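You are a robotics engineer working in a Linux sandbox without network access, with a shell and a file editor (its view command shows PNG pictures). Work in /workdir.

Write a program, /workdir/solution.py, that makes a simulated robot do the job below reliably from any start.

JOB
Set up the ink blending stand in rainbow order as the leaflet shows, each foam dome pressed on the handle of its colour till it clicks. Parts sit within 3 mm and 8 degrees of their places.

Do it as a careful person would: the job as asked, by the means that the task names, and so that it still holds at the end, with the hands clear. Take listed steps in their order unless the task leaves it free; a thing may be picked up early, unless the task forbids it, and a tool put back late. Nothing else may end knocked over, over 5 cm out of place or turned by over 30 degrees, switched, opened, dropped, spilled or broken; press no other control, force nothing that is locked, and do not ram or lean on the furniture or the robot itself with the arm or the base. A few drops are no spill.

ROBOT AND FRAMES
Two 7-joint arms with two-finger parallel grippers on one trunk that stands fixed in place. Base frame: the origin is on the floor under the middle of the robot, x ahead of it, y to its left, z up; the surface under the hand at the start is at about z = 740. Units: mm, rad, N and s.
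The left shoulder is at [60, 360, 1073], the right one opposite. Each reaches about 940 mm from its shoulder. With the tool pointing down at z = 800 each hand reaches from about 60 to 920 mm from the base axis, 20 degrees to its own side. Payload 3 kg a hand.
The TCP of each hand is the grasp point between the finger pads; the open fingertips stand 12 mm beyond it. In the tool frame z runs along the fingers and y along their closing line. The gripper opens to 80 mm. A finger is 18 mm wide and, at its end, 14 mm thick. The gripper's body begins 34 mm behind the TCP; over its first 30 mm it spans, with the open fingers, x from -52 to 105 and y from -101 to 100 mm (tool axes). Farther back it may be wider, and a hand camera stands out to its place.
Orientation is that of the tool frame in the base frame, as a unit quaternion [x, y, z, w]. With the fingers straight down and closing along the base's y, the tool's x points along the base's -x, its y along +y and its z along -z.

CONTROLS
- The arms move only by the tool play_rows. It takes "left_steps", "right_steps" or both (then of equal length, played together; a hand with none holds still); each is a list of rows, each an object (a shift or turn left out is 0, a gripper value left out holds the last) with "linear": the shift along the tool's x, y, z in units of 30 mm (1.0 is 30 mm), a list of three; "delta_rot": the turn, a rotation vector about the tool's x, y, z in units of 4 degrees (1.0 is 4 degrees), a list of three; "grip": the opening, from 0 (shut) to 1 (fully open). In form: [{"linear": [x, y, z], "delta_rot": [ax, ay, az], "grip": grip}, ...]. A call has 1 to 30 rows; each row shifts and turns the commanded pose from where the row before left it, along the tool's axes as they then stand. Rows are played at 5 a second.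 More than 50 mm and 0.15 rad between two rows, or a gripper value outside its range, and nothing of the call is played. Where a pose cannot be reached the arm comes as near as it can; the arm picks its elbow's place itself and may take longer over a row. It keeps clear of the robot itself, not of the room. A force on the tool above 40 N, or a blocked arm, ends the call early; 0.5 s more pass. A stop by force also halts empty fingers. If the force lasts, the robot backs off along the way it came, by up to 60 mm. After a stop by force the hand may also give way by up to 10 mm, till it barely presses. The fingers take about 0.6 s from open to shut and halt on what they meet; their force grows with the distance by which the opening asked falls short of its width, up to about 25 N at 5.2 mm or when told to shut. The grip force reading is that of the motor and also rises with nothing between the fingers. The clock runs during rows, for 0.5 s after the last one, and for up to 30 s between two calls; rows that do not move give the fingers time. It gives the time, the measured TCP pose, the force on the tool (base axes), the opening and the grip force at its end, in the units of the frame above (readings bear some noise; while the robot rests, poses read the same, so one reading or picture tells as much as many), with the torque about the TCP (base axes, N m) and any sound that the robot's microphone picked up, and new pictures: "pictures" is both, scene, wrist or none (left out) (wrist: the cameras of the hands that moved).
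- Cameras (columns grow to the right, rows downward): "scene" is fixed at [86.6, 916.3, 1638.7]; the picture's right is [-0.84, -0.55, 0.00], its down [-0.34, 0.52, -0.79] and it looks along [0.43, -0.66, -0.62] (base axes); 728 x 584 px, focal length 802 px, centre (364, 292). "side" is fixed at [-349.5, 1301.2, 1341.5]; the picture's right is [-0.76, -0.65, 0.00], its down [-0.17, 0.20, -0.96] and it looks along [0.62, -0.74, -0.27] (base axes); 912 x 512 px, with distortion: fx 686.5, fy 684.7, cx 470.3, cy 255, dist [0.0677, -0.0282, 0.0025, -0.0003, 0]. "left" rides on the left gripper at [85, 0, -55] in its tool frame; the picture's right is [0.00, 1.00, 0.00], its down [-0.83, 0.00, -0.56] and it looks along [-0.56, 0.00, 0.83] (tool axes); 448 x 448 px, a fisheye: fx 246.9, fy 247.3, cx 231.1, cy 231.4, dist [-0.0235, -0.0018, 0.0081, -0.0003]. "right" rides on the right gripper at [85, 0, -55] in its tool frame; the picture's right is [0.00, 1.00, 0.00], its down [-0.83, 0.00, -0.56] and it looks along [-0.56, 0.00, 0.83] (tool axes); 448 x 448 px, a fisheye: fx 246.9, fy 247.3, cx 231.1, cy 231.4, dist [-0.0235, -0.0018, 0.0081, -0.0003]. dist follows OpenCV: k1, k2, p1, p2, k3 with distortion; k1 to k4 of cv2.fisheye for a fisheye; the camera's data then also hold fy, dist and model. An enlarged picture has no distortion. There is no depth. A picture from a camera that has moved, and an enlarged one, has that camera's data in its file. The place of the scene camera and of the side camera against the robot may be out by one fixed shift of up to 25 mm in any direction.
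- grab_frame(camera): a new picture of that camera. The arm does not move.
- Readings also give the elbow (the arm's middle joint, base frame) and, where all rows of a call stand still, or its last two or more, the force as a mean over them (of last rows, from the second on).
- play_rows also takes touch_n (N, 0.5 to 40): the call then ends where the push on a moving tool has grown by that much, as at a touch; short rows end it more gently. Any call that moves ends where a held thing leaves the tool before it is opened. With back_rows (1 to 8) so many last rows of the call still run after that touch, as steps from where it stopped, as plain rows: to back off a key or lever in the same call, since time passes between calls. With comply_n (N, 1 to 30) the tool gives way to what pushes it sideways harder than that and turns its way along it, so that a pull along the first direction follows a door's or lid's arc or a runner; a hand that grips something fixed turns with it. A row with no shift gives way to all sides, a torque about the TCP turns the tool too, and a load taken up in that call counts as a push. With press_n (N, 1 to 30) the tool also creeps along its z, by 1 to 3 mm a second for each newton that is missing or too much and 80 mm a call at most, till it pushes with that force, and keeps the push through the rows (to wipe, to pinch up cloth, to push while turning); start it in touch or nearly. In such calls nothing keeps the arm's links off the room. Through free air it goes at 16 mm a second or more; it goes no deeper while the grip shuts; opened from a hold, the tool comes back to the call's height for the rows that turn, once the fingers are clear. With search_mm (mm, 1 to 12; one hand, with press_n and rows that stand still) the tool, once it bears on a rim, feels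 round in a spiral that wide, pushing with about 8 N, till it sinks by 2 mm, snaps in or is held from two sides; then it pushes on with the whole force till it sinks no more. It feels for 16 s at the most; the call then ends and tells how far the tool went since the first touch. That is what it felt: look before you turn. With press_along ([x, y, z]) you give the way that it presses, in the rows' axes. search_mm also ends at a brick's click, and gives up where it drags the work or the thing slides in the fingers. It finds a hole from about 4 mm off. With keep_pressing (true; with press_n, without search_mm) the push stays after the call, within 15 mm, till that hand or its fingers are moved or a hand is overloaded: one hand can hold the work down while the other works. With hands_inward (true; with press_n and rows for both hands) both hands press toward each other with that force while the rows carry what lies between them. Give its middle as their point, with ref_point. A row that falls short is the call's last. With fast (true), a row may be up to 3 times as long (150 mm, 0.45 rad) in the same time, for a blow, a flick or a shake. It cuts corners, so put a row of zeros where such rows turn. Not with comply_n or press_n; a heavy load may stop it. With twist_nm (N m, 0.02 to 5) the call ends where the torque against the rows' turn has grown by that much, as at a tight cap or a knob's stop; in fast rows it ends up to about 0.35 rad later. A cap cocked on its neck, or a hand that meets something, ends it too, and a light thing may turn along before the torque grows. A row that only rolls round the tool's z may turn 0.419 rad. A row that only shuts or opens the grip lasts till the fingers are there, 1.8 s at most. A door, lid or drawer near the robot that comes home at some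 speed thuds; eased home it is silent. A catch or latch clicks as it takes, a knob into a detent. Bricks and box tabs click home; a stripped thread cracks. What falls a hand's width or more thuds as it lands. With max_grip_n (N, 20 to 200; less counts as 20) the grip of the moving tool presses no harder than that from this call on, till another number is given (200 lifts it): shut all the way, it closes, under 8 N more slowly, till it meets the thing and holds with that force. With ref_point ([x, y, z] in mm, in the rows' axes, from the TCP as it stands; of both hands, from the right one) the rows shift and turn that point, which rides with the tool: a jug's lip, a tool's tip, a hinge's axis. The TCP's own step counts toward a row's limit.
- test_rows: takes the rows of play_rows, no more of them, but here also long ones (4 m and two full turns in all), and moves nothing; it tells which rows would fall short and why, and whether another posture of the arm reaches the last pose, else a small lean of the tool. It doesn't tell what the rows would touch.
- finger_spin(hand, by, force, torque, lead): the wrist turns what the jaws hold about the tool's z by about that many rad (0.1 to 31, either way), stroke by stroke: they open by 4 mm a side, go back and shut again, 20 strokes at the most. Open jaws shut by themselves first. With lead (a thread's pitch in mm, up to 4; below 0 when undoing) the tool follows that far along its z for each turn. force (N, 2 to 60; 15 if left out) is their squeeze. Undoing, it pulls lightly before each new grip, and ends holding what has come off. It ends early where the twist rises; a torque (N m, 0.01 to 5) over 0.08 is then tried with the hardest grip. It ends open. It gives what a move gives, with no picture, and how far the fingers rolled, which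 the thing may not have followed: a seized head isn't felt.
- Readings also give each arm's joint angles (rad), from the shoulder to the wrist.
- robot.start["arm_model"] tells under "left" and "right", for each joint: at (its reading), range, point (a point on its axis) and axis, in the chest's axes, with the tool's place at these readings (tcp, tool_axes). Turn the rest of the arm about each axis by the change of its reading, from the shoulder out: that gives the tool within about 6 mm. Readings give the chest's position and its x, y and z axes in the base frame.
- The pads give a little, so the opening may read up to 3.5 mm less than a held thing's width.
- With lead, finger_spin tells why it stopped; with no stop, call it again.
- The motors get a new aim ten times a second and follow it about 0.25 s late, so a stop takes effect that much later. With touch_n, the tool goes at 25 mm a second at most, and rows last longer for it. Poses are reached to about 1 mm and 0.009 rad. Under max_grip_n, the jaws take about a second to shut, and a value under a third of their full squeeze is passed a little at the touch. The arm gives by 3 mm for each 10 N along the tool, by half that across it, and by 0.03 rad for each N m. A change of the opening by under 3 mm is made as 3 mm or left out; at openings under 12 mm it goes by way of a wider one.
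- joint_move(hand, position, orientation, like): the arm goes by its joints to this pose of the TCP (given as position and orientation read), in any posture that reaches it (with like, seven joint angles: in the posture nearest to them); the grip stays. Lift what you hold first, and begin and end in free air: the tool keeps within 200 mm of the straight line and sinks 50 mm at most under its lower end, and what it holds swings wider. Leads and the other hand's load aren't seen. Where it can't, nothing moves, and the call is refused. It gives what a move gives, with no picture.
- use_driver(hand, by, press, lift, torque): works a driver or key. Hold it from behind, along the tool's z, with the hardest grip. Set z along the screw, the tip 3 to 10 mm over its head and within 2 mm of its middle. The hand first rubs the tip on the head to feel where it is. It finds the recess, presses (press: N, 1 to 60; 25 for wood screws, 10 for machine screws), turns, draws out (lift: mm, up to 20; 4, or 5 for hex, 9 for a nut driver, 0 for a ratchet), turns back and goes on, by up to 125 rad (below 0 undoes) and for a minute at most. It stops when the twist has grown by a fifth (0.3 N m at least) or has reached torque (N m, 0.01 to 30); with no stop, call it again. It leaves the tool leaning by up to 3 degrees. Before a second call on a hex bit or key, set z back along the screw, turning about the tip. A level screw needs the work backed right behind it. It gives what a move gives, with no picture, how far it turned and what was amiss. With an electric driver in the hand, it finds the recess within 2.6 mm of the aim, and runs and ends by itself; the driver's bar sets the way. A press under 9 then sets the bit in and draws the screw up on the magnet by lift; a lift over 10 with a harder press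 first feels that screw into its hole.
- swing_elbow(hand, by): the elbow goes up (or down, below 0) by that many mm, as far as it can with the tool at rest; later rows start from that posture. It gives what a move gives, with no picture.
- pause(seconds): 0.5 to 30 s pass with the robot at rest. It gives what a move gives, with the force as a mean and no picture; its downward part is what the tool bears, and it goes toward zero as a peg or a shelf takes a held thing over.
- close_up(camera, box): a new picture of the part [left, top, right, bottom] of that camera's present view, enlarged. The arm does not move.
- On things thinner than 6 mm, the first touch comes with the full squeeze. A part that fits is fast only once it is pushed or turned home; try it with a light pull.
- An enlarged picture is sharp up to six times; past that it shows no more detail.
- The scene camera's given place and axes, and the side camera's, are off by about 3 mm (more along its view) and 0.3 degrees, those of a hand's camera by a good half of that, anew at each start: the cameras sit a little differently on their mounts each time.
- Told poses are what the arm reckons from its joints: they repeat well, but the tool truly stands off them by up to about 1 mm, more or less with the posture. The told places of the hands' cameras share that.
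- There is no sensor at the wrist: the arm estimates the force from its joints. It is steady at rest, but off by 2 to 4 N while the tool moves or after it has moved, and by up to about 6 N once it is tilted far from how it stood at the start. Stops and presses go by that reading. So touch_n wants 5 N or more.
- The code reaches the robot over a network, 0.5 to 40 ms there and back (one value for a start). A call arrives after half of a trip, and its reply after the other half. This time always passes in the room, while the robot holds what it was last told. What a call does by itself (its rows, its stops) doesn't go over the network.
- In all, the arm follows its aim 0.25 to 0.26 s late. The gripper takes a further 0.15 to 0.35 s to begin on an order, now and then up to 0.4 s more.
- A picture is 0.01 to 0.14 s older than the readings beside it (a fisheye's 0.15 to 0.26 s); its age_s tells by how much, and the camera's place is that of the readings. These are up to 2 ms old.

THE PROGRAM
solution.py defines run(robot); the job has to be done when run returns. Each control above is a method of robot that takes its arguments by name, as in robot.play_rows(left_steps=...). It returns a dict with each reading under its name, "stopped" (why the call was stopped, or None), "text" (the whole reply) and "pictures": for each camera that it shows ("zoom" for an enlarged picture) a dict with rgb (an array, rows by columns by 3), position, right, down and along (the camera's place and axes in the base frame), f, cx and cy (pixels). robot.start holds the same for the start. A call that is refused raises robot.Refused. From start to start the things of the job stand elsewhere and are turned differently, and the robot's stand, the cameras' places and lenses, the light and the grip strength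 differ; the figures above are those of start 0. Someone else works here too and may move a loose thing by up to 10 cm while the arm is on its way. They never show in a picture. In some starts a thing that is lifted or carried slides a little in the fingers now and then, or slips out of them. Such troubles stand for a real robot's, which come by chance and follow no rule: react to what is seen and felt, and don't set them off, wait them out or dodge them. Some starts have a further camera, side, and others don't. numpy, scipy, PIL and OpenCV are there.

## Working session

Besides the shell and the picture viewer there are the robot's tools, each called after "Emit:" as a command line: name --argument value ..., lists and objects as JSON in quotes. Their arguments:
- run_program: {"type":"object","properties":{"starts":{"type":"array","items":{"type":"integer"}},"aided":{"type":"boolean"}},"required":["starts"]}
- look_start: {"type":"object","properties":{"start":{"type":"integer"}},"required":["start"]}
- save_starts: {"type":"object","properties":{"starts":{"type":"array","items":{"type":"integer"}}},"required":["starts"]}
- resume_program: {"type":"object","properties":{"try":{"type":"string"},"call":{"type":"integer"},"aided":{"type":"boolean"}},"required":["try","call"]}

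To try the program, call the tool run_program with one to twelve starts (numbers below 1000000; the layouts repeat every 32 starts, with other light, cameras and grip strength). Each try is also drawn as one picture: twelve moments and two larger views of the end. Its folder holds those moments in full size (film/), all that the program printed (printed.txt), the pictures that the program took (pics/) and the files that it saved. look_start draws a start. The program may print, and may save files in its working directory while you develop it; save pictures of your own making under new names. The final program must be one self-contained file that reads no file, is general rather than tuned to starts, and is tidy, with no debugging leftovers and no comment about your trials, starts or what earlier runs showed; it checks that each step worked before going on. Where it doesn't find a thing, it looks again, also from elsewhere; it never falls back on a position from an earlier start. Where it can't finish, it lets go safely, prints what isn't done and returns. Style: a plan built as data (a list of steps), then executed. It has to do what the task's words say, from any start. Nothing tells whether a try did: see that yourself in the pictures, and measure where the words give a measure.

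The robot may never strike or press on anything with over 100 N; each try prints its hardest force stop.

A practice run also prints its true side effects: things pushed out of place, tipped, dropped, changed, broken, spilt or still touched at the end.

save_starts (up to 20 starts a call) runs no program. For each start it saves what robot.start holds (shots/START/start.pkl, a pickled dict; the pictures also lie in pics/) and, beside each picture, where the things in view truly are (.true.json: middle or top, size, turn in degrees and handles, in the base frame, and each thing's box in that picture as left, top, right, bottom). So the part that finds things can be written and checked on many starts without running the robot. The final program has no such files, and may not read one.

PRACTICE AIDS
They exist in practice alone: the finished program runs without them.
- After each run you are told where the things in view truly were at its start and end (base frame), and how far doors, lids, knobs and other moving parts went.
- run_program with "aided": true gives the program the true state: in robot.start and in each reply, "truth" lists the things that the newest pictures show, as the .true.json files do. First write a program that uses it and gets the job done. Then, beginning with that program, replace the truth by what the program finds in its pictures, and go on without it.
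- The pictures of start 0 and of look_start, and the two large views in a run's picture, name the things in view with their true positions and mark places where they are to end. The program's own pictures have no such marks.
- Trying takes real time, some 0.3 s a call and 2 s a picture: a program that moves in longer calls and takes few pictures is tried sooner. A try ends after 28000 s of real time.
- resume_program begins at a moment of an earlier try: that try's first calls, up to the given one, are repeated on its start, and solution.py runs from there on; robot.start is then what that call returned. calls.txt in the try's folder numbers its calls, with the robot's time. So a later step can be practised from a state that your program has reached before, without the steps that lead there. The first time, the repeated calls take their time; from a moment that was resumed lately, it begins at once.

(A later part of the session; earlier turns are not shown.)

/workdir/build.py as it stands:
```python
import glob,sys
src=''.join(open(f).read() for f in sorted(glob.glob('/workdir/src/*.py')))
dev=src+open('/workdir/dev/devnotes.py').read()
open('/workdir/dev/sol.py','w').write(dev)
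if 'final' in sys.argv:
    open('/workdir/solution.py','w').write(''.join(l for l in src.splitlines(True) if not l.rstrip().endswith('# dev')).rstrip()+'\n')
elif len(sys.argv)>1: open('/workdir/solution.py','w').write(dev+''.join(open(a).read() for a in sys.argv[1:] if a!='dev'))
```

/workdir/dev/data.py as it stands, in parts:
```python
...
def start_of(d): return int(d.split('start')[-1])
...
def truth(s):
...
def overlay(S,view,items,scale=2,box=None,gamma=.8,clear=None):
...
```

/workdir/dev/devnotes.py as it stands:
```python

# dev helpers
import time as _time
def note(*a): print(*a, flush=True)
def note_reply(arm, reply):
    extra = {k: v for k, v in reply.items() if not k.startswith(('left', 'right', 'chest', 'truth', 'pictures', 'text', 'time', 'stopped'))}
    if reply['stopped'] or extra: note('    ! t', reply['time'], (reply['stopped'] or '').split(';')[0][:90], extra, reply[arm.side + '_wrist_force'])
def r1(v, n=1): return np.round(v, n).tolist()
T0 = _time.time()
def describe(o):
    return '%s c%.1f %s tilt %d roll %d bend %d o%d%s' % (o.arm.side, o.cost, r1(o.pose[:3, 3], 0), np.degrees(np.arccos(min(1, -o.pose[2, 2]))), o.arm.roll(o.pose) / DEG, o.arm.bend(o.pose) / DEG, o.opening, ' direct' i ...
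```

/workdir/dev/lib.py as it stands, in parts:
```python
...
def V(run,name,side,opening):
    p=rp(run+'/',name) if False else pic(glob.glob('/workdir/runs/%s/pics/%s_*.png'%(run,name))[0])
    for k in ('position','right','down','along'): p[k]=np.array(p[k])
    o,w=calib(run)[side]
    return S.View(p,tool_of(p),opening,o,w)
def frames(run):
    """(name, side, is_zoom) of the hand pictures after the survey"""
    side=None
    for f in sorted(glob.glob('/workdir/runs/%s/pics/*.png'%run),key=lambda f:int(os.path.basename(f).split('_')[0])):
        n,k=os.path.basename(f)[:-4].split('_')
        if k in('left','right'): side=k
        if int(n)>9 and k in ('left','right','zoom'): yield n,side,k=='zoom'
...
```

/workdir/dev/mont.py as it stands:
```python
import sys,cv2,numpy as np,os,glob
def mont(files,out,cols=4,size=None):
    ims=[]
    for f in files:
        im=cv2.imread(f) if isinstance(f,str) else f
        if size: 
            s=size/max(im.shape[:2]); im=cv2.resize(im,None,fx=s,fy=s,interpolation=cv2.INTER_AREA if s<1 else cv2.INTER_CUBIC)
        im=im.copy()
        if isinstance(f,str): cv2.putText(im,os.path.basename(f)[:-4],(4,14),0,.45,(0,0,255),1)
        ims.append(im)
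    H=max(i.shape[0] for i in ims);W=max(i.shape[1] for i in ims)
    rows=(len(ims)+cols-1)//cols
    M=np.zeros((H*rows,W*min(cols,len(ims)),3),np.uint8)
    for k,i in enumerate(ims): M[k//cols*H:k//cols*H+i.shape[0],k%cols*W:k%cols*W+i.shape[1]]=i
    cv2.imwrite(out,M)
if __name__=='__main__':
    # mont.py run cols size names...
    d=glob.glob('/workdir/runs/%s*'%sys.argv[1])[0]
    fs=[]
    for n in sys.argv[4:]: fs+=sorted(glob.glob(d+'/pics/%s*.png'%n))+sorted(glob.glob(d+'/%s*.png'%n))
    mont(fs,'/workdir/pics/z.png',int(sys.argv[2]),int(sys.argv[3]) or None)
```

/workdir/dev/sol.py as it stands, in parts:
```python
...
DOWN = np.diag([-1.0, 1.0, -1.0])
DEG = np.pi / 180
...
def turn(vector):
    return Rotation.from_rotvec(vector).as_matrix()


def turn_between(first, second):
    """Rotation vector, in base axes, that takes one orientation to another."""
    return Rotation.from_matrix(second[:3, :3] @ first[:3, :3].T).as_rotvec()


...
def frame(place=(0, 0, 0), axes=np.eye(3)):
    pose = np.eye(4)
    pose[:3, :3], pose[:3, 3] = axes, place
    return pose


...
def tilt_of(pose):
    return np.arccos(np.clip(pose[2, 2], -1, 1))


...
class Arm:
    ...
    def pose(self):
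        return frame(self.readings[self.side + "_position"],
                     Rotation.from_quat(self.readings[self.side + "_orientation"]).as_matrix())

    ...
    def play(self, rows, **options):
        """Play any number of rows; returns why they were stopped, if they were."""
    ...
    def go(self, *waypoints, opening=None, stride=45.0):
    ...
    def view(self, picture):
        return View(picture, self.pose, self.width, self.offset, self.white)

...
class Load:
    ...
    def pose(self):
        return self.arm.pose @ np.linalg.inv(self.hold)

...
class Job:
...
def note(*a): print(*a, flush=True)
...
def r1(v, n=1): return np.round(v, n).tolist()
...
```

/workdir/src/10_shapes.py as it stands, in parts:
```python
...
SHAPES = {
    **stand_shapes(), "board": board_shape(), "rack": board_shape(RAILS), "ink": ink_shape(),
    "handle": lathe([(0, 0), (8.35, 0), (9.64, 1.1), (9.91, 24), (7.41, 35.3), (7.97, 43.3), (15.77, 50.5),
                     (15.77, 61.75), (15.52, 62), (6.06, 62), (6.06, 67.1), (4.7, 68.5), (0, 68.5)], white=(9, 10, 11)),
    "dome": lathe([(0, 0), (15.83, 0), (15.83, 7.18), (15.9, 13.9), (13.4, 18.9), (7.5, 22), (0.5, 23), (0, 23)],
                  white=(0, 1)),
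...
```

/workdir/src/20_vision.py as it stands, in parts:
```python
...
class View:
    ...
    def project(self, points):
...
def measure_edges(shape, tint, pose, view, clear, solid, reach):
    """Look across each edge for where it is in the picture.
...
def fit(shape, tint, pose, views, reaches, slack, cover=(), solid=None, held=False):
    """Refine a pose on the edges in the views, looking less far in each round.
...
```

```bash
cd /workdir && cat > dev/u6.py <<'E'
from lib import *
import re
def holds(run):
    """pair log lines with zoom pictures"""
    z=[(n,s) for n,s,zoom in frames(run) if zoom]; k=0; out=[]; kind=None
    for l in open('/workdir/runs/%s/printed.txt'%run):
        m=re.match(r'(\w+) (\w+) t ',l)
        if m: kind=m.group(2); first=True
        t=l.split()
        if not t: continue
        if t[0]=='hunted': return out
        if t[0] in('seen','hold','result') or (t[0]=='press' and t[1] in('5','0.5','-4')):
            if t[0]=='hold':
                a=re.findall(r'\[(.*?)\]',l); out.append((kind,*z[k],'first' if first else 'hold',eval(a[0]),eval(a[1]),eval(a[2]),float(t[-1]))); first=False
            if t[0]=='press': out.append((kind,*z[k],'press'+t[1],None,None,None,float(t[-2])))
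            k+=1
    return out
if __name__=='__main__':
  for run in ['012_start%d'%s for s in (3,2,4,6,9)]:
    for kind,n,side,what,got,axis,was,w in holds(run):
        if kind!=sys.argv[1]: continue
        v=V(run,n,side,w)
        sq=np.diag([1,min((w+1)/31.7,1) if kind=='dome' else 1,1,1])
        if got: g,ax=got,axis
        start=v.tool@sq@S.frame(g,S.turn(S.Y*-ax[0]*S.DEG)@S.DOWN)
        p,sup=S.fit(S.SHAPES[kind],'red',start,[v],(3,)+S.FINE,S.LOOSE,held=True)
        i=np.linalg.inv(v.tool@sq)@p
        print(run[4:],n,what.ljust(8),'new',i[:3,3].round(1),(i[:2,2]/S.DEG).round(1),round(sup,2),'w',w,'   was' if what=='first' else '',was if what=='first' else '')
E
cd dev && python3 u6.py dome
```

```text
start3 061 first    new [-0.4  0.1 16. ] [ 0.4 -0.4] 1.0 w 24.8    was (0.1, -0.7, 15.2)
start3 068 hold     new [-0.4  0.2 16. ] [ 0.5 -0.8] 1.0 w 24.8  
start3 074 press5   new [ 0.3 -0.  15.6] [-0.1  0.1] 1.0 w 30.6  
start3 079 press0.5 new [-3.4  0.2 17.1] [-0.2 -0.3] 0.58 w 30.6  
start3 084 press-4  new [ 1.3  1.4 17. ] [ 5.1 -5.1] 0.33 w 31.4  
start3 110 first    new [-0.1  0.2 13.8] [-1.3 -1.4] 1.0 w 31.0    was (-0.2, 1.0, 14.1)
start3 117 hold     new [ 0.   0.2 13.8] [-1.4 -1.3] 1.0 w 31.0  
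start3 144 first    new [ 0.5  0.1 14.5] [-0.6 -0.2] 1.0 w 30.9    was (0.6, -0.3, 14.7)
start3 150 hold     new [ 0.5  0.  14.4] [-0.3  0.1] 1.0 w 30.9  
start3 177 first    new [ 0.3  0.1 14.7] [-0.4 -0.4] 1.0 w 30.7    was (0.0, -0.3, 14.8)
start3 183 hold     new [ 0.2 -0.  14.7] [-0.4 -0.1] 1.0 w 30.7  
start2 063 first    new [ 0.5  0.3 13.3] [-1.8 -2. ] 1.0 w 21.0    was (-0.1, 0.3, 13.8)
start2 070 hold     new [ 0.7  0.2 13.2] [-1.9 -1.5] 1.0 w 21.0  
start2 076 press5   new [ 1.2  0.  12.6] [-2.1 -0.2] 1.0 w 30.1  
start2 109 first    new [ 1.5 -0.4 13.8] [0.2 2.6] 0.59 w 30.4    was (0.4, -1.1, 16.5)
start2 115 hold     new [ 3.3 -0.4 13. ] [-2.5  2.5] 0.62 w 30.4  
start4 058 first    new [ 0.2  0.6 15.4] [ 3.9 -6.3] 1.0 w 22.5    was (-0.2, 1.9, 15.4)
start4 065 hold     new [ 1.1  0.8 14.9] [ 3.1 -7.7] 1.0 w 22.5  
start4 068 hold     new [ 1.   0.9 15. ] [ 3.1 -7.7] 1.0 w 22.5  
start4 071 hold     new [ 1.1  0.9 14.9] [ 3.  -7.9] 1.0 w 22.5  
start4 074 hold     new [ 1.1  0.9 14.9] [ 2.9 -8.2] 1.0 w 22.5  
start4 078 hold     new [ 0.8  0.8 15.1] [ 3.1 -7.2] 1.0 w 22.5  
start4 083 hold     new [ 0.8  0.9 14.9] [ 3.5 -7.9] 1.0 w 22.5  
start4 103 first    new [ 0.3 -0.1 13.8] [-0.1  0.6] 1.0 w 22.3    was (0.3, -0.0, 14.7)
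start4 110 hold     new [ 0.6 -0.  13.6] [-0.4  0.1] 1.0 w 22.3  
start4 114 press5   new [ 0.4 -0.  13. ] [-0.3 -0.1] 1.0 w 30.7  
start4 119 press0.5 new [ 8.5 -0.5  6. ] [9.  2.8] 0.41 w 30.9  
start4 124 press-4  new [ 8.1 -0.3  4.4] [8.9 1.5] 0.41 w 30.8  
start4 158 first    new [ 0.3 -0.  13.9] [-0.3 -0.2] 1.0 w 30.7    was (0.4, 0.1, 13.9)
start4 164 hold     new [-0.2  0.1 14.2] [ 0.1 -0.4] 1.0 w 30.7  
start4 167 hold     new [ 0.3 -0.  13.9] [-0.1 -0.1] 1.0 w 30.7  
start4 170 hold     new [ 0.1  0.1 14. ] [ 0.  -0.3] 1.0 w 30.7  
start4 175 press5   new [ 1.4  0.1 13.4] [-1.5 -0.6] 1.0 w 30.7  
start4 179 press0.5 new [8.9 0.  4.9] [7.1 0.2] 0.43 w 30.9  
start4 203 first    new [-0.   0.1 15.2] [-0.2 -0.4] 1.0 w 30.9    was (0.1, -0.4, 15.5)
start4 209 hold     new [-0.1  0.1 15.3] [-0.2 -0.2] 1.0 w 30.9  
start4 213 press5   new [ 0.1  0.  15.2] [-0.4 -0.2] 1.0 w 30.9  
start4 218 press0.5 new [ 7.7 -0.1 11.5] [ 6.9 -0.4] 0.4 w 30.9  
start6 074 first    new [-6.  -0.1 15.2] [30.8  1.4] 1.0 w 24.3    was (-6.1, 0.0, 15.2)
start6 094 first    new [-8.4  2.1 17.9] [40.4 -5.5] 0.94 w 24.4    was (-5.9, -0.3, 17.6)
start6 098 hold     new [-2.9 -1.  18.7] [19.4  9.8] 1.0 w 24.4  
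start6 103 hold     new [-6.4  0.7 18.5] [31.6  2.1] 1.0 w 24.4  
start6 126 first    new [-0.9  0.1 15.2] [ 1.5 -0. ] 1.0 w 25.0    was (0.1, 0.2, 14.4)
start6 132 hold     new [-0.4  0.1 15. ] [ 1.1 -0. ] 1.0 w 25.0  
start6 139 press5   new [ 0.9  0.  14.2] [ 0.1 -0.1] 1.0 w 30.9  
start6 143 press0.5 new [ 0.8  0.  14.3] [ 0.2 -0.1] 1.0 w 30.9  
start6 147 press-4  new [ 1.1  0.1 14.1] [-1.8 -0.2] 1.0 w 30.9  
start6 166 first    new [-0.  -0.  14.9] [0.2 0.8] 1.0 w 30.9    was (-0.2, -1.1, 14.8)
start6 172 hold     new [-0.1 -0.1 14.9] [0.3 0.8] 1.0 w 30.9  
start9 063 first    new [-0.7  0.2 15.2] [-0.2 -1.4] 1.0 w 26.8    was (-0.4, -0.1, 14.9)
start9 070 hold     new [-0.4  0.  15.1] [-0.4  0.2] 1.0 w 26.8  
start9 078 press5   new [-0.1 -0.  14.9] [-0.7 -0.2] 1.0 w 30.7  
start9 082 press0.5 new [ 2.9 -0.2 13.3] [ 1.9 -0.2] 0.6 w 30.7  
start9 110 first    new [-1.1 -0.  14.8] [ 0.6 -0.2] 1.0 w 30.9    was (-0.1, -0.3, 14.6)
start9 117 hold     new [-0.4  0.1 14.3] [ 0.  -0.4] 1.0 w 30.9  
start9 121 press5   new [-0.3  0.  14.3] [-0.2 -0.2] 1.0 w 30.9  
start9 126 press0.5 new [ 7.4  0.1 10.4] [ 6.6 -0.1] 0.41 w 30.9  
start9 156 first    new [-0.7 -0.1 14. ] [-0.1  0.3] 1.0 w 30.4    was (-0.2, 0.6, 14.1)
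start9 162 hold     new [-0.2 -0.  13.7] [-0.5  0.2] 1.0 w 30.4  
start9 167 press5   new [-0.  -0.1 13.6] [-0.8  0.3] 1.0 w 30.4  
start9 172 press0.5 new [ 9.5 -0.4  9.2] [7.2 4.7] 0.38 w 30.7  
start9 207 first    new [-0.6 -0.1 14.6] [0.8 0.5] 1.0 w 30.9    was (-0.6, 0.2, 14.4)
start9 213 hold     new [-0.2 -0.1 14.4] [0.3 0.5] 1.0 w 30.9  
start9 221 press5   new [-0.  -0.1 14.3] [0.1 0.5] 1.0 w 30.9  
start9 225 press0.5 new [ 1.8 -0.  13.4] [-15.7  -0.1] 1.0 w 30.9  
```

```bash
cd /workdir && cat > dev/x2.py <<'E'

def run(robot):
    job = Job(robot); arm = job.arms[1]
    goal = frame((560, -200, 900), DOWN)
    arm.go(goal)
    cmd = arm.pose.copy(); base = None
    def do(name, steps, **o):
        rows = [{"linear": (np.array(s) / 30).tolist()} for s in steps]
        arm.play(rows, **o)
        for s in steps: cmd[:3, 3] += goal[:3, :3] @ np.array(s, float)
        note(name, r1(arm.pose[:3, 3] - cmd[:3, 3], 2), r1(turn_between(goal, arm.pose) / DEG, 2), job.readings["right_wrist_force"], job.readings["time"])
    for k in range(3): do("still", [(0, 0, 0)] * 2)
    for k in range(6): do("down1", [(0, 0, 1)] + [(0, 0, 0)] * 2)
    for k in range(5): do("down4", [(0, 0, 2)] * 2 + [(0, 0, 0)] * 2)
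    for k in range(4): do("down4 nostill", [(0, 0, 2)] * 2)
    for k in range(4): do("down4 touch", [(0, 0, 1)] * 4, touch_n=6)
    for k in range(2): do("up12", [(0, 0, -6)] * 2 + [(0, 0, 0)] * 2)
    for k in range(6): do("x0.4", [(0.4, 0, 0)] + [(0, 0, 0)] * 2)
    for k in range(3): do("still", [(0, 0, 0)] * 2)
    for k in range(4): do("down4 comply", [(0, 0, 1)] * 4, comply_n=2)
    for k in range(3): do("still6", [(0, 0, 0)] * 6)
E
python3 build.py dev/x2.py
```

```text
(no output)
```

Emit:
run_program --starts '[0]'

```text
start 0: the program ran to its end; ended at 49 s after 41 calls; force stops 0; side effects: none; picture: runs/013_start0/film.png
truly, at the start (base frame, mm): blending stand middle [571.0, -97.0, 754.0], turned 179.0 degrees; blending ink middle [870.0, -477.0, 752.0], turned -58.0 degrees; blending handle middle [625.0, 225.0, 783.0], turned -137.0 degrees; blending ink middle [615.0, -428.0, 761.0], turned -30.0 degrees; blending handle middle [777.0, 415.0, 774.0], turned 91.0 degrees; blending ink middle [536.0, -543.0, 752.0], turned -32.0 degrees; blending handle middle [677.0, 288.0, 783.0], turned -90.0 degrees; blending ink middle [696.0, -473.0, 761.0], turned 165.0 degrees; blending handle middle [669.0, 54.0, 774.0], turned -89.0 degrees; blending ink middle [541.0, -213.0, 752.0], turned -135.0 degrees; blending handle middle [677.0, 220.0, 783.0], turned -90.0 degrees; blending ink middle [714.0, -342.0, 761.0], turned 18.0 degrees; blending handle middle [664.0, 360.0, 774.0], turned -112.0 degrees; foam dome middle [525.0, -364.0, 751.0], turned 83.0 degrees; foam dome middle [863.0, 249.0, 751.0], turned 28.0 degrees; foam dome middle [600.0, -332.0, 760.0], turned -90.0 degrees
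truly, at the end (base frame, mm): blending stand middle [571.0, -97.0, 754.0], turned 179.0 degrees; blending ink middle [870.0, -477.0, 752.0], turned -58.0 degrees; blending handle middle [625.0, 225.0, 783.0], turned -137.0 degrees; blending ink middle [615.0, -428.0, 761.0], turned -30.0 degrees; blending handle middle [777.0, 415.0, 774.0], turned 91.0 degrees; blending ink middle [536.0, -543.0, 752.0], turned -32.0 degrees; blending handle middle [677.0, 288.0, 783.0], turned -90.0 degrees; blending ink middle [696.0, -473.0, 761.0], turned 165.0 degrees; blending handle middle [669.0, 54.0, 774.0], turned -89.0 degrees; blending ink middle [541.0, -213.0, 752.0], turned -135.0 degrees; blending handle middle [677.0, 220.0, 783.0], turned -90.0 degrees; blending ink middle [714.0, -342.0, 761.0], turned 18.0 degrees; blending handle middle [664.0, 360.0, 774.0], turned -112.0 degrees; foam dome middle [525.0, -364.0, 751.0], turned 83.0 degrees; foam dome middle [863.0, 249.0, 751.0], turned 28.0 degrees; foam dome middle [600.0, -332.0, 760.0], turned -90.0 degrees
7, 0.1] 2.9
still [0.0, 0.1, 0.1] [0.0, 0.11, 0.0] [-0.2, -0.7, 0.0] 3.8
still [0.0, 0.1, 0.1] [0.0, 0.11, 0.0] [-0.2, -0.7, 0.1] 4.7
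down1 [-0.2, 0.0, 0.0] [0.0, 0.11, 0.0] [-0.6, 0.3, 0.3] 5.8
down1 [-0.3, -0.1, 0.1] [0.0, 0.11, 0.0] [-1.7, 1.7, -0.3] 6.9
down1 [-0.2, 0.1, 0.2] [0.0, 0.11, 0.0] [-2.5, 0.6, 0.2] 8.1
down1 [-0.3, 0.1, 0.2] [0.0, 0.11, 0.0] [-1.3, 1.5, 0.3] 9.2
down1 [-0.3, 0.1, -0.1] [0.0, 0.11, 0.0] [-0.7, 1.2, 0.3] 10.3
down1 [-0.2, 0.2, 0.0] [0.0, 0.11, 0.0] [0.5, 1.3, 0.2] 11.4
down4 [-0.4, 0.1, 0.0] [0.0, 0.11, 0.0] [-0.8, 0.0, 1.0] 12.7
down4 [-0.4, 0.0, 0.1] [0.0, 0.11, 0.0] [-0.6, 0.3, 1.0] 14.0
down4 [0.0, 0.1, 0.6] [0.0, 0.0, 0.0] [-1.9, 0.1, 0.6] 15.3
down4 [-0.3, 0.1, 0.3] [0.0, 0.11, 0.0] [-1.3, 0.2, 0.9] 16.6
down4 [-0.2, 0.2, 0.1] [0.0, 0.11, 0.0] [-0.7, -0.4, 0.6] 17.9
down4 nostill [0.2, 0.0, 0.3] [0.0, 0.0, 0.0] [-2.3, 0.8, 0.5] 18.9
down4 nostill [-0.1, 0.0, 0.4] [0.0, 0.11, 0.0] [-1.2, -0.5, 1.2] 19.8
down4 nostill [-0.2, -0.3, 0.2] [0.0, 0.11, 0.0] [-1.1, 0.6, 0.4] 20.7
down4 nostill [-0.4, -0.1, 0.2] [0.0, 0.11, 0.0] [0.2, 2.0, 0.0] 21.6
down4 touch [-0.1, -0.1, 0.4] [0.0, 0.0, 0.0] [-1.1, 1.7, 0.7] 22.9
down4 touch [-0.4, 0.0, -0.1] [0.0, 0.11, 0.0] [-0.1, 0.8, 1.0] 24.2
down4 touch [-0.6, 0.2, 0.1] [0.0, 0.11, 0.0] [-0.1, 0.2, 1.1] 25.5
down4 touch [-0.4, 0.1, 0.4] [0.0, 0.0, 0.0] [-1.0, -0.9, 1.7] 26.8
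up12 [-0.6, 0.2, -0.1] [0.0, 0.0, 0.0] [-0.6, -0.2, -0.8] 28.1
up12 [0.1, 0.4, 0.3] [0.0, 0.0, 0.0] [-0.6, 1.7, 0.5] 29.5
x0.4 [0.6, 0.3, 0.1] [0.0, 0.11, 0.0] [-0.6, 1.7, 0.4] 30.6
x0.4 [-0.3, -0.1, 0.2] [0.0, 0.11, 0.0] [-0.2, 0.6, -0.2] 31.7
x0.4 [0.1, -0.1, 0.1] [0.0, 0.11, 0.0] [-0.2, 0.6, -0.2] 32.8
x0.4 [0.4, 0.7, 0.2] [0.0, 0.11, 0.0] [-0.3, 1.0, 0.5] 33.9
x0.4 [-0.1, 0.0, 0.1] [0.0, 0.11, 0.0] [0.1, 0.8, 1.7] 35.0
x0.4 [0.2, 0.0, 0.1] [0.0, 0.11, 0.0] [0.1, 0.8, 1.7] 36.1
still [0.2, 0.0, 0.1] [0.0, 0.11, 0.0] [0.0, 0.8, 1.8] 37.0
still [0.2, 0.0, 0.1] [0.0, 0.11, 0.0] [0.1, 0.8, 1.7] 38.0
still [0.2, 0.0, 0.1] [0.0, 0.11, 0.0] [0.0, 0.8, 1.7] 38.9
down4 comply [-0.0, -0.1, -0.1] [0.0, 0.11, 0.0] [-0.7, -0.4, 1.3] 40.2
down4 comply [-0.1, 0.0, 0.1] [0.0, 0.11, 0.0] [-0.1, -1.0, 2.0] 41.5
down4 comply [0.1, 0.2, 0.4] [0.0, 0.0, 0.0] [-0.2, -0.4, -0.4] 42.8
down4 comply [-0.0, 0.2, 0.2] [0.0, 0.11, 0.0] [-1.2, 0.2, 1.0] 44.1
still6 [0.1, 0.2, 0.3] [0.0, 0.11, 0.0] [-1.2, 0.3, 1.0] 45.8
still6 [-0.0, 0.2, 0.3] [0.0, 0.11, 0.0] [-1.2, 0.3, 1.0] 47.5
still6 [-0.0, 0.2, 0.3] [0.0, 0.11, 0.0] [-1.2, 0.3, 1.0] 49.3
```

```bash
cd /workdir && cat > dev/u7.py <<'E'
from lib import *
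ims=[]
for s in range(16):
    T=truth(s); print(s,[(k[0][0]+k[1][0],t['tilt']) for k,t in T.items() if k!='stand' and t['tilt']>1],end='; ')
print()
for run,names in (('012_start6',('053','057','063','066')),('012_start4',('046','049'))):
    t=truth(start_of(run))[('dome','red')]; print(t)
    for n in names:
        v=V(run,n,'right',43); res=[]
        for tilt in (0,20,35):
          for yaw in range(0,360,60):
            R=S.turn(S.Z*yaw*S.DEG)@S.turn(S.Y*tilt*S.DEG)
            p0=S.frame(np.array(t['centre'])-R@[0,0,11.5],R)
            p,sup=S.fit(S.SHAPES['dome'],'red',p0,[v],(3,)+S.FINE,S.LOOSE)
            res.append((round(sup,2),round(S.tilt_of(p)/S.DEG),p))
        print(n,sorted([r[:2] for r in res])[::-1])
        p=max(res,key=lambda r:r[0])[2]
        m=v.project(np.array(t['centre']));r=v.focal[0]*25/np.linalg.norm(v.eye-t['centre'])
        ims.append(overlay(S,v,[(S.SHAPES['dome'],p)],scale=200/r,box=(m[0]-r,m[1]-r,m[0]+r,m[1]+r)))
mont(ims,'/workdir/pics/z.png',3)
E
cd dev && python3 u7.py
```

```text
0 []; 1 []; 2 [('hg', 83), ('ib', 14), ('do', 26)]; 3 [('dy', 31)]; 4 [('dr', 24), ('do', 24), ('dy', 32)]; 5 []; 6 [('ir', 21), ('ho', 83), ('hg', 83), ('dr', 21)]; 7 [('hg', 83), ('ib', 17), ('dy', 24)]; 8 [('hg', 83), ('do', 23)]; 9 [('hg', 83)]; 10 [('ir', 19)]; 11 []; 12 [('hg', 83), ('do', 26)]; 13 [('ho', 83), ('hg', 83), ('ib', 17), ('dr', 29)]; 14 [('ho', 83), ('iy', 17), ('hg', 83), ('dr', 28)]; 15 [('ir', 18), ('iy', 19), ('ib', 14), ('dr', 21)]; 
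{'name': 'foam dome', 'centre': [592.0, -432.0, 756.0], 'size': [32.0, 32.0, 23.0], 'yaw': -97.0, 'tilt': 21, 'foot_top_z': [739.0, 774.0], 'box': [676, 253, 698, 271]}
053 [(np.float64(1.0), 36), (np.float64(1.0), 32), (np.float64(1.0), 29), (np.float64(1.0), 27), (np.float64(1.0), 24), (np.float64(1.0), 24), (np.float64(1.0), 23), (np.float64(1.0), 22), (np.float64(1.0), 22), (np.float64(1.0), 22), (np.float64(1.0), 21), (np.float64(1.0), 21), (np.float64(1.0), 21), (np.float64(1.0), 17), (np.float64(0.98), 33), (np.float64(0.98), 31), (np.float64(0.98), 28), (np.float64(0.96), 29)]
057 [(np.float64(1.0), 44), (np.float64(1.0), 32), (np.float64(1.0), 31), (np.float64(1.0), 23), (np.float64(1.0), 21), (np.float64(1.0), 21), (np.float64(1.0), 21), (np.float64(1.0), 21), (np.float64(1.0), 21), (np.float64(1.0), 21), (np.float64(1.0), 21), (np.float64(1.0), 21), (np.float64(1.0), 21), (np.float64(1.0), 20), (np.float64(0.96), 42), (np.float64(0.96), 27), (np.float64(0.96), 21), (np.float64(0.96), 21)]
063 [(np.float64(1.0), 36), (np.float64(1.0), 31), (np.float64(1.0), 30), (np.float64(1.0), 26), (np.float64(1.0), 23), (np.float64(1.0), 22), (np.float64(1.0), 21), (np.float64(1.0), 21), (np.float64(1.0), 21), (np.float64(1.0), 21), (np.float64(1.0), 20), (np.float64(1.0), 19), (np.float64(0.98), 26), (np.float64(0.98), 21), (np.float64(0.98), 21), (np.float64(0.98), 21), (np.float64(0.98), 21), (np.float64(0.96), 35)]
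066 [(np.float64(1.0), 40), (np.float64(1.0), 31), (np.float64(1.0), 25), (np.float64(1.0), 25), (np.float64(1.0), 22), (np.float64(1.0), 22), (np.float64(1.0), 22), (np.float64(1.0), 22), (np.float64(1.0), 21), (np.float64(1.0), 21), (np.float64(1.0), 21), (np.float64(1.0), 21), (np.float64(1.0), 21), (np.float64(1.0), 20), (np.float64(0.98), 28), (np.float64(0.98), 23), (np.float64(0.98), 21), (np.float64(0.96), 39)]
{'name': 'foam dome', 'centre': [544.0, -448.0, 757.0], 'size': [32.0, 32.0, 23.0], 'yaw': -75.0, 'tilt': 24, 'foot_top_z': [738.0, 775.0], 'box': [599, 256, 614, 271]}
046 [(np.float64(1.0), 30), (np.float64(1.0), 27), (np.float64(1.0), 21), (np.float64(1.0), 12), (np.float64(1.0), 9), (np.float64(1.0), 6), (np.float64(1.0), 5), (np.float64(1.0), 5), (np.float64(1.0), 5), (np.float64(1.0), 3), (np.float64(1.0), 3), (np.float64(0.98), 27), (np.float64(0.98), 26), (np.float64(0.98), 23), (np.float64(0.98), 22), (np.float64(0.98), 6), (np.float64(0.98), 6), (np.float64(0.96), 27)]
049 [(np.float64(1.0), 23), (np.float64(1.0), 23), (np.float64(1.0), 23), (np.float64(1.0), 23), (np.float64(1.0), 23), (np.float64(1.0), 23), (np.float64(1.0), 23), (np.float64(1.0), 23), (np.float64(1.0), 23), (np.float64(1.0), 23), (np.float64(1.0), 18), (np.float64(0.98), 47), (np.float64(0.98), 24), (np.float64(0.98), 23), (np.float64(0.98), 21), (np.float64(0.94), 47), (np.float64(0.92), 24), (np.float64(0.53), 17)]
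```

View /workdir/pics/z.png

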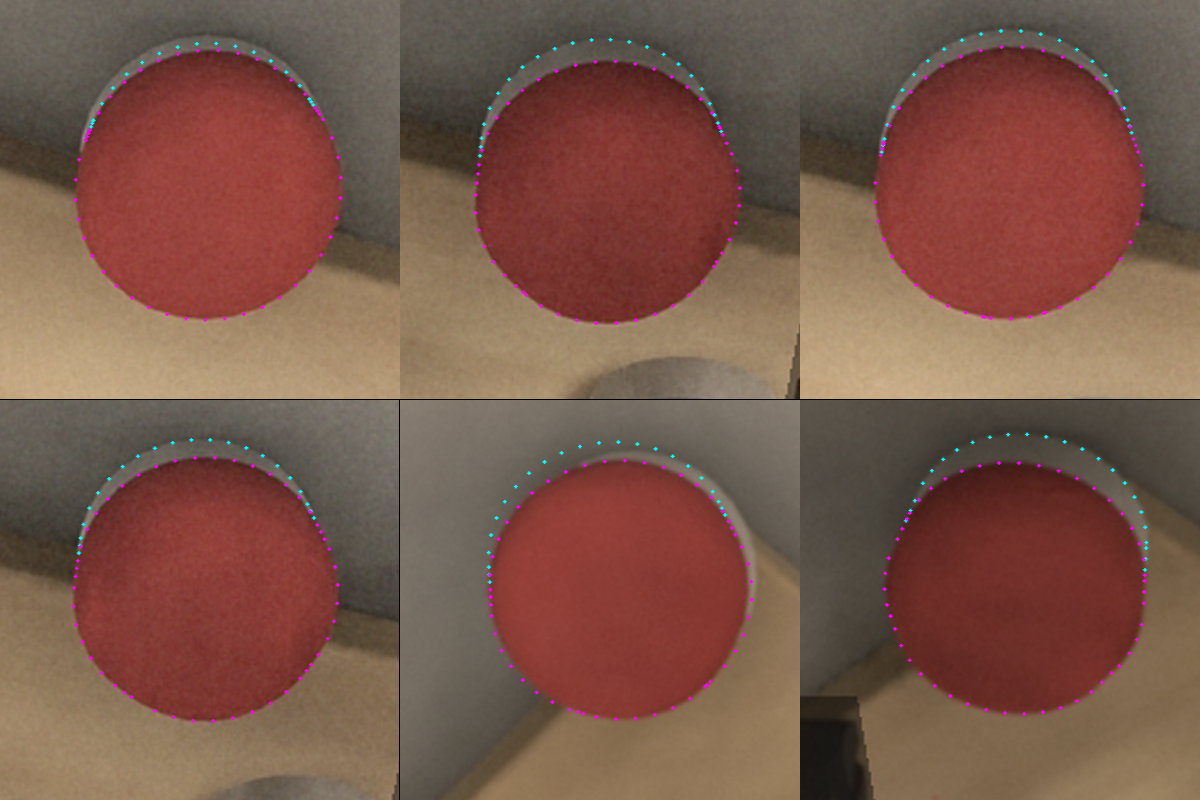

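```bash
cd /workdir && cat > dev/u8.py <<'E'
from lib import *
import time
def agreement(shape,tint,pose,view,w=.35,b=.3):
    _,_,found,strength,col,pixel=S.measure_edges(shape,tint,pose,view,view.open,None,0.8)
    sc=np.minimum(strength*2,1)*np.exp(-(found/w)**2)
    return sc[col].mean()+(sc[~col]-b).sum()/40
for run,names in (('012_start6',('053','057','063','066','113','116')),('012_start4',('046','049','094','097')),('012_start3',('051','055')),('012_start2',('054','057')),('012_start9',('053','057'))):
    t=truth(start_of(run))[('dome','red')]
    sides={n:s for n,s,z in frames(run)}
    for n in names:
        v=V(run,n,sides[n],43); res=[]; t0=time.time()
        c={'113':(376,14.5,753),'116':(376,14.5,753),'094':(448.7,12,751),'097':(448.7,12,751)}.get(n,t['centre'])
        for tilt,yaw in [(0,0)]+[(25,y) for y in range(0,360,60)]:
            R=S.turn(S.Z*yaw*S.DEG)@S.turn(S.Y*tilt*S.DEG)
            p0=S.frame(np.array(c)-R@[0,0,11.5],R)
            p,sup=S.fit(S.SHAPES['dome'],'red',p0,[v],(3,2,2,1.2,1.2,0.8),S.LOOSE)
            res.append((round(agreement(S.SHAPES['dome'],'red',p,v),2).item(),round(S.tilt_of(p)/S.DEG),round(np.degrees(np.arctan2(p[1,2],p[0,2])))))
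        print(run[4:],n,t['tilt'],sorted(res)[::-1],round(time.time()-t0,2))
E
cd dev && python3 u8.py
```

```text
start6 053 21 [(1.29, 22, 178), (1.09, 33, -169), (1.09, 20, -175), (1.08, 33, -163), (1.07, 32, -171), (1.06, 31, -169), (0.8, 23, -124)] 0.09
start6 057 21 [(1.3, 21, 178), (1.29, 21, 178), (1.28, 21, 178), (1.28, 21, 177), (1.28, 20, 179), (1.04, 42, -157), (0.74, 29, -136)] 0.05
start6 063 21 [(1.26, 22, 176), (1.22, 21, -174), (1.08, 35, -165), (1.06, 35, -170), (1.02, 33, -169), (1.0, 32, -174), (0.77, 24, -134)] 0.07
start6 066 21 [(1.27, 21, 177), (1.25, 22, 177), (1.23, 20, -179), (1.12, 38, -161), (1.07, 38, -169), (0.95, 29, -173), (0.79, 28, -138)] 0.08
start6 113 21 [(1.34, 0, 96), (1.32, 1, 63), (1.32, 0, 122), (1.28, 1, 165), (1.02, 28, 100), (0.95, 27, 133), (0.83, 17, 119)] 0.08
start6 116 21 [(1.36, 1, 112), (1.36, 0, 126), (1.36, 0, 123), (1.36, 0, 121), (1.35, 0, 102), (1.34, 1, 125), (0.67, 13, 57)] 0.09
start4 046 24 [(1.19, 27, 129), (1.19, 27, 128), (1.14, 25, 156), (1.13, 26, 155), (1.05, 23, 144), (0.85, 11, 72), (0.82, 3, 179)] 0.08
start4 049 24 [(1.24, 23, -178), (1.23, 23, -178), (1.22, 23, -179), (0.77, 46, 133), (0.69, 18, 142), (0.66, 37, 124), (0.41, 15, -120)] 0.09
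start4 094 24 [(1.34, 0, 34), (1.31, 0, 35), (1.31, 0, -3), (1.11, 24, 115), (1.08, 25, 137), (1.02, 29, 143), (0.99, 6, -176)] 0.08
start4 097 24 [(1.36, 0, -26), (1.35, 0, 9), (1.35, 0, -16), (1.35, 0, -55), (1.35, 0, -56), (1.32, 1, -168), (0.63, 26, 125)] 0.07
start3 051 0 [(1.17, 1, -144), (1.14, 1, -140), (1.13, 0, -24), (1.02, 29, -167), (1.01, 29, 156), (0.98, 26, 163), (0.83, 9, 127)] 0.06
start3 055 0 [(1.3, 0, 150), (1.29, 0, 108), (1.27, 0, 93), (1.27, 0, -103), (1.26, 0, 86), (1.04, 3, -115), (0.77, 8, 124)] 0.07
start2 054 0 [(1.09, 25, 120), (1.08, 1, -53), (1.07, 0, 168), (1.05, 2, -144), (1.04, 29, 127), (1.04, 29, 91), (1.01, 23, 99)] 0.06
start2 057 0 [(1.24, 0, -72), (1.24, 0, -148), (1.22, 0, 3), (1.21, 0, 178), (1.21, 0, -154), (0.66, 41, 89), (0.59, 27, 99)] 0.06
start9 053 0 [(1.31, 1, 10), (1.28, 1, -16), (1.28, 0, 13), (1.23, 1, 82), (1.08, 24, 163), (1.01, 25, 161), (0.92, 26, -167)] 0.06
start9 057 0 [(1.32, 0, 6), (1.32, 0, -3), (1.32, 0, -9), (1.3, 0, 5), (1.3, 0, -22), (1.3, 0, -25), (1.3, 0, -36)] 0.07
```

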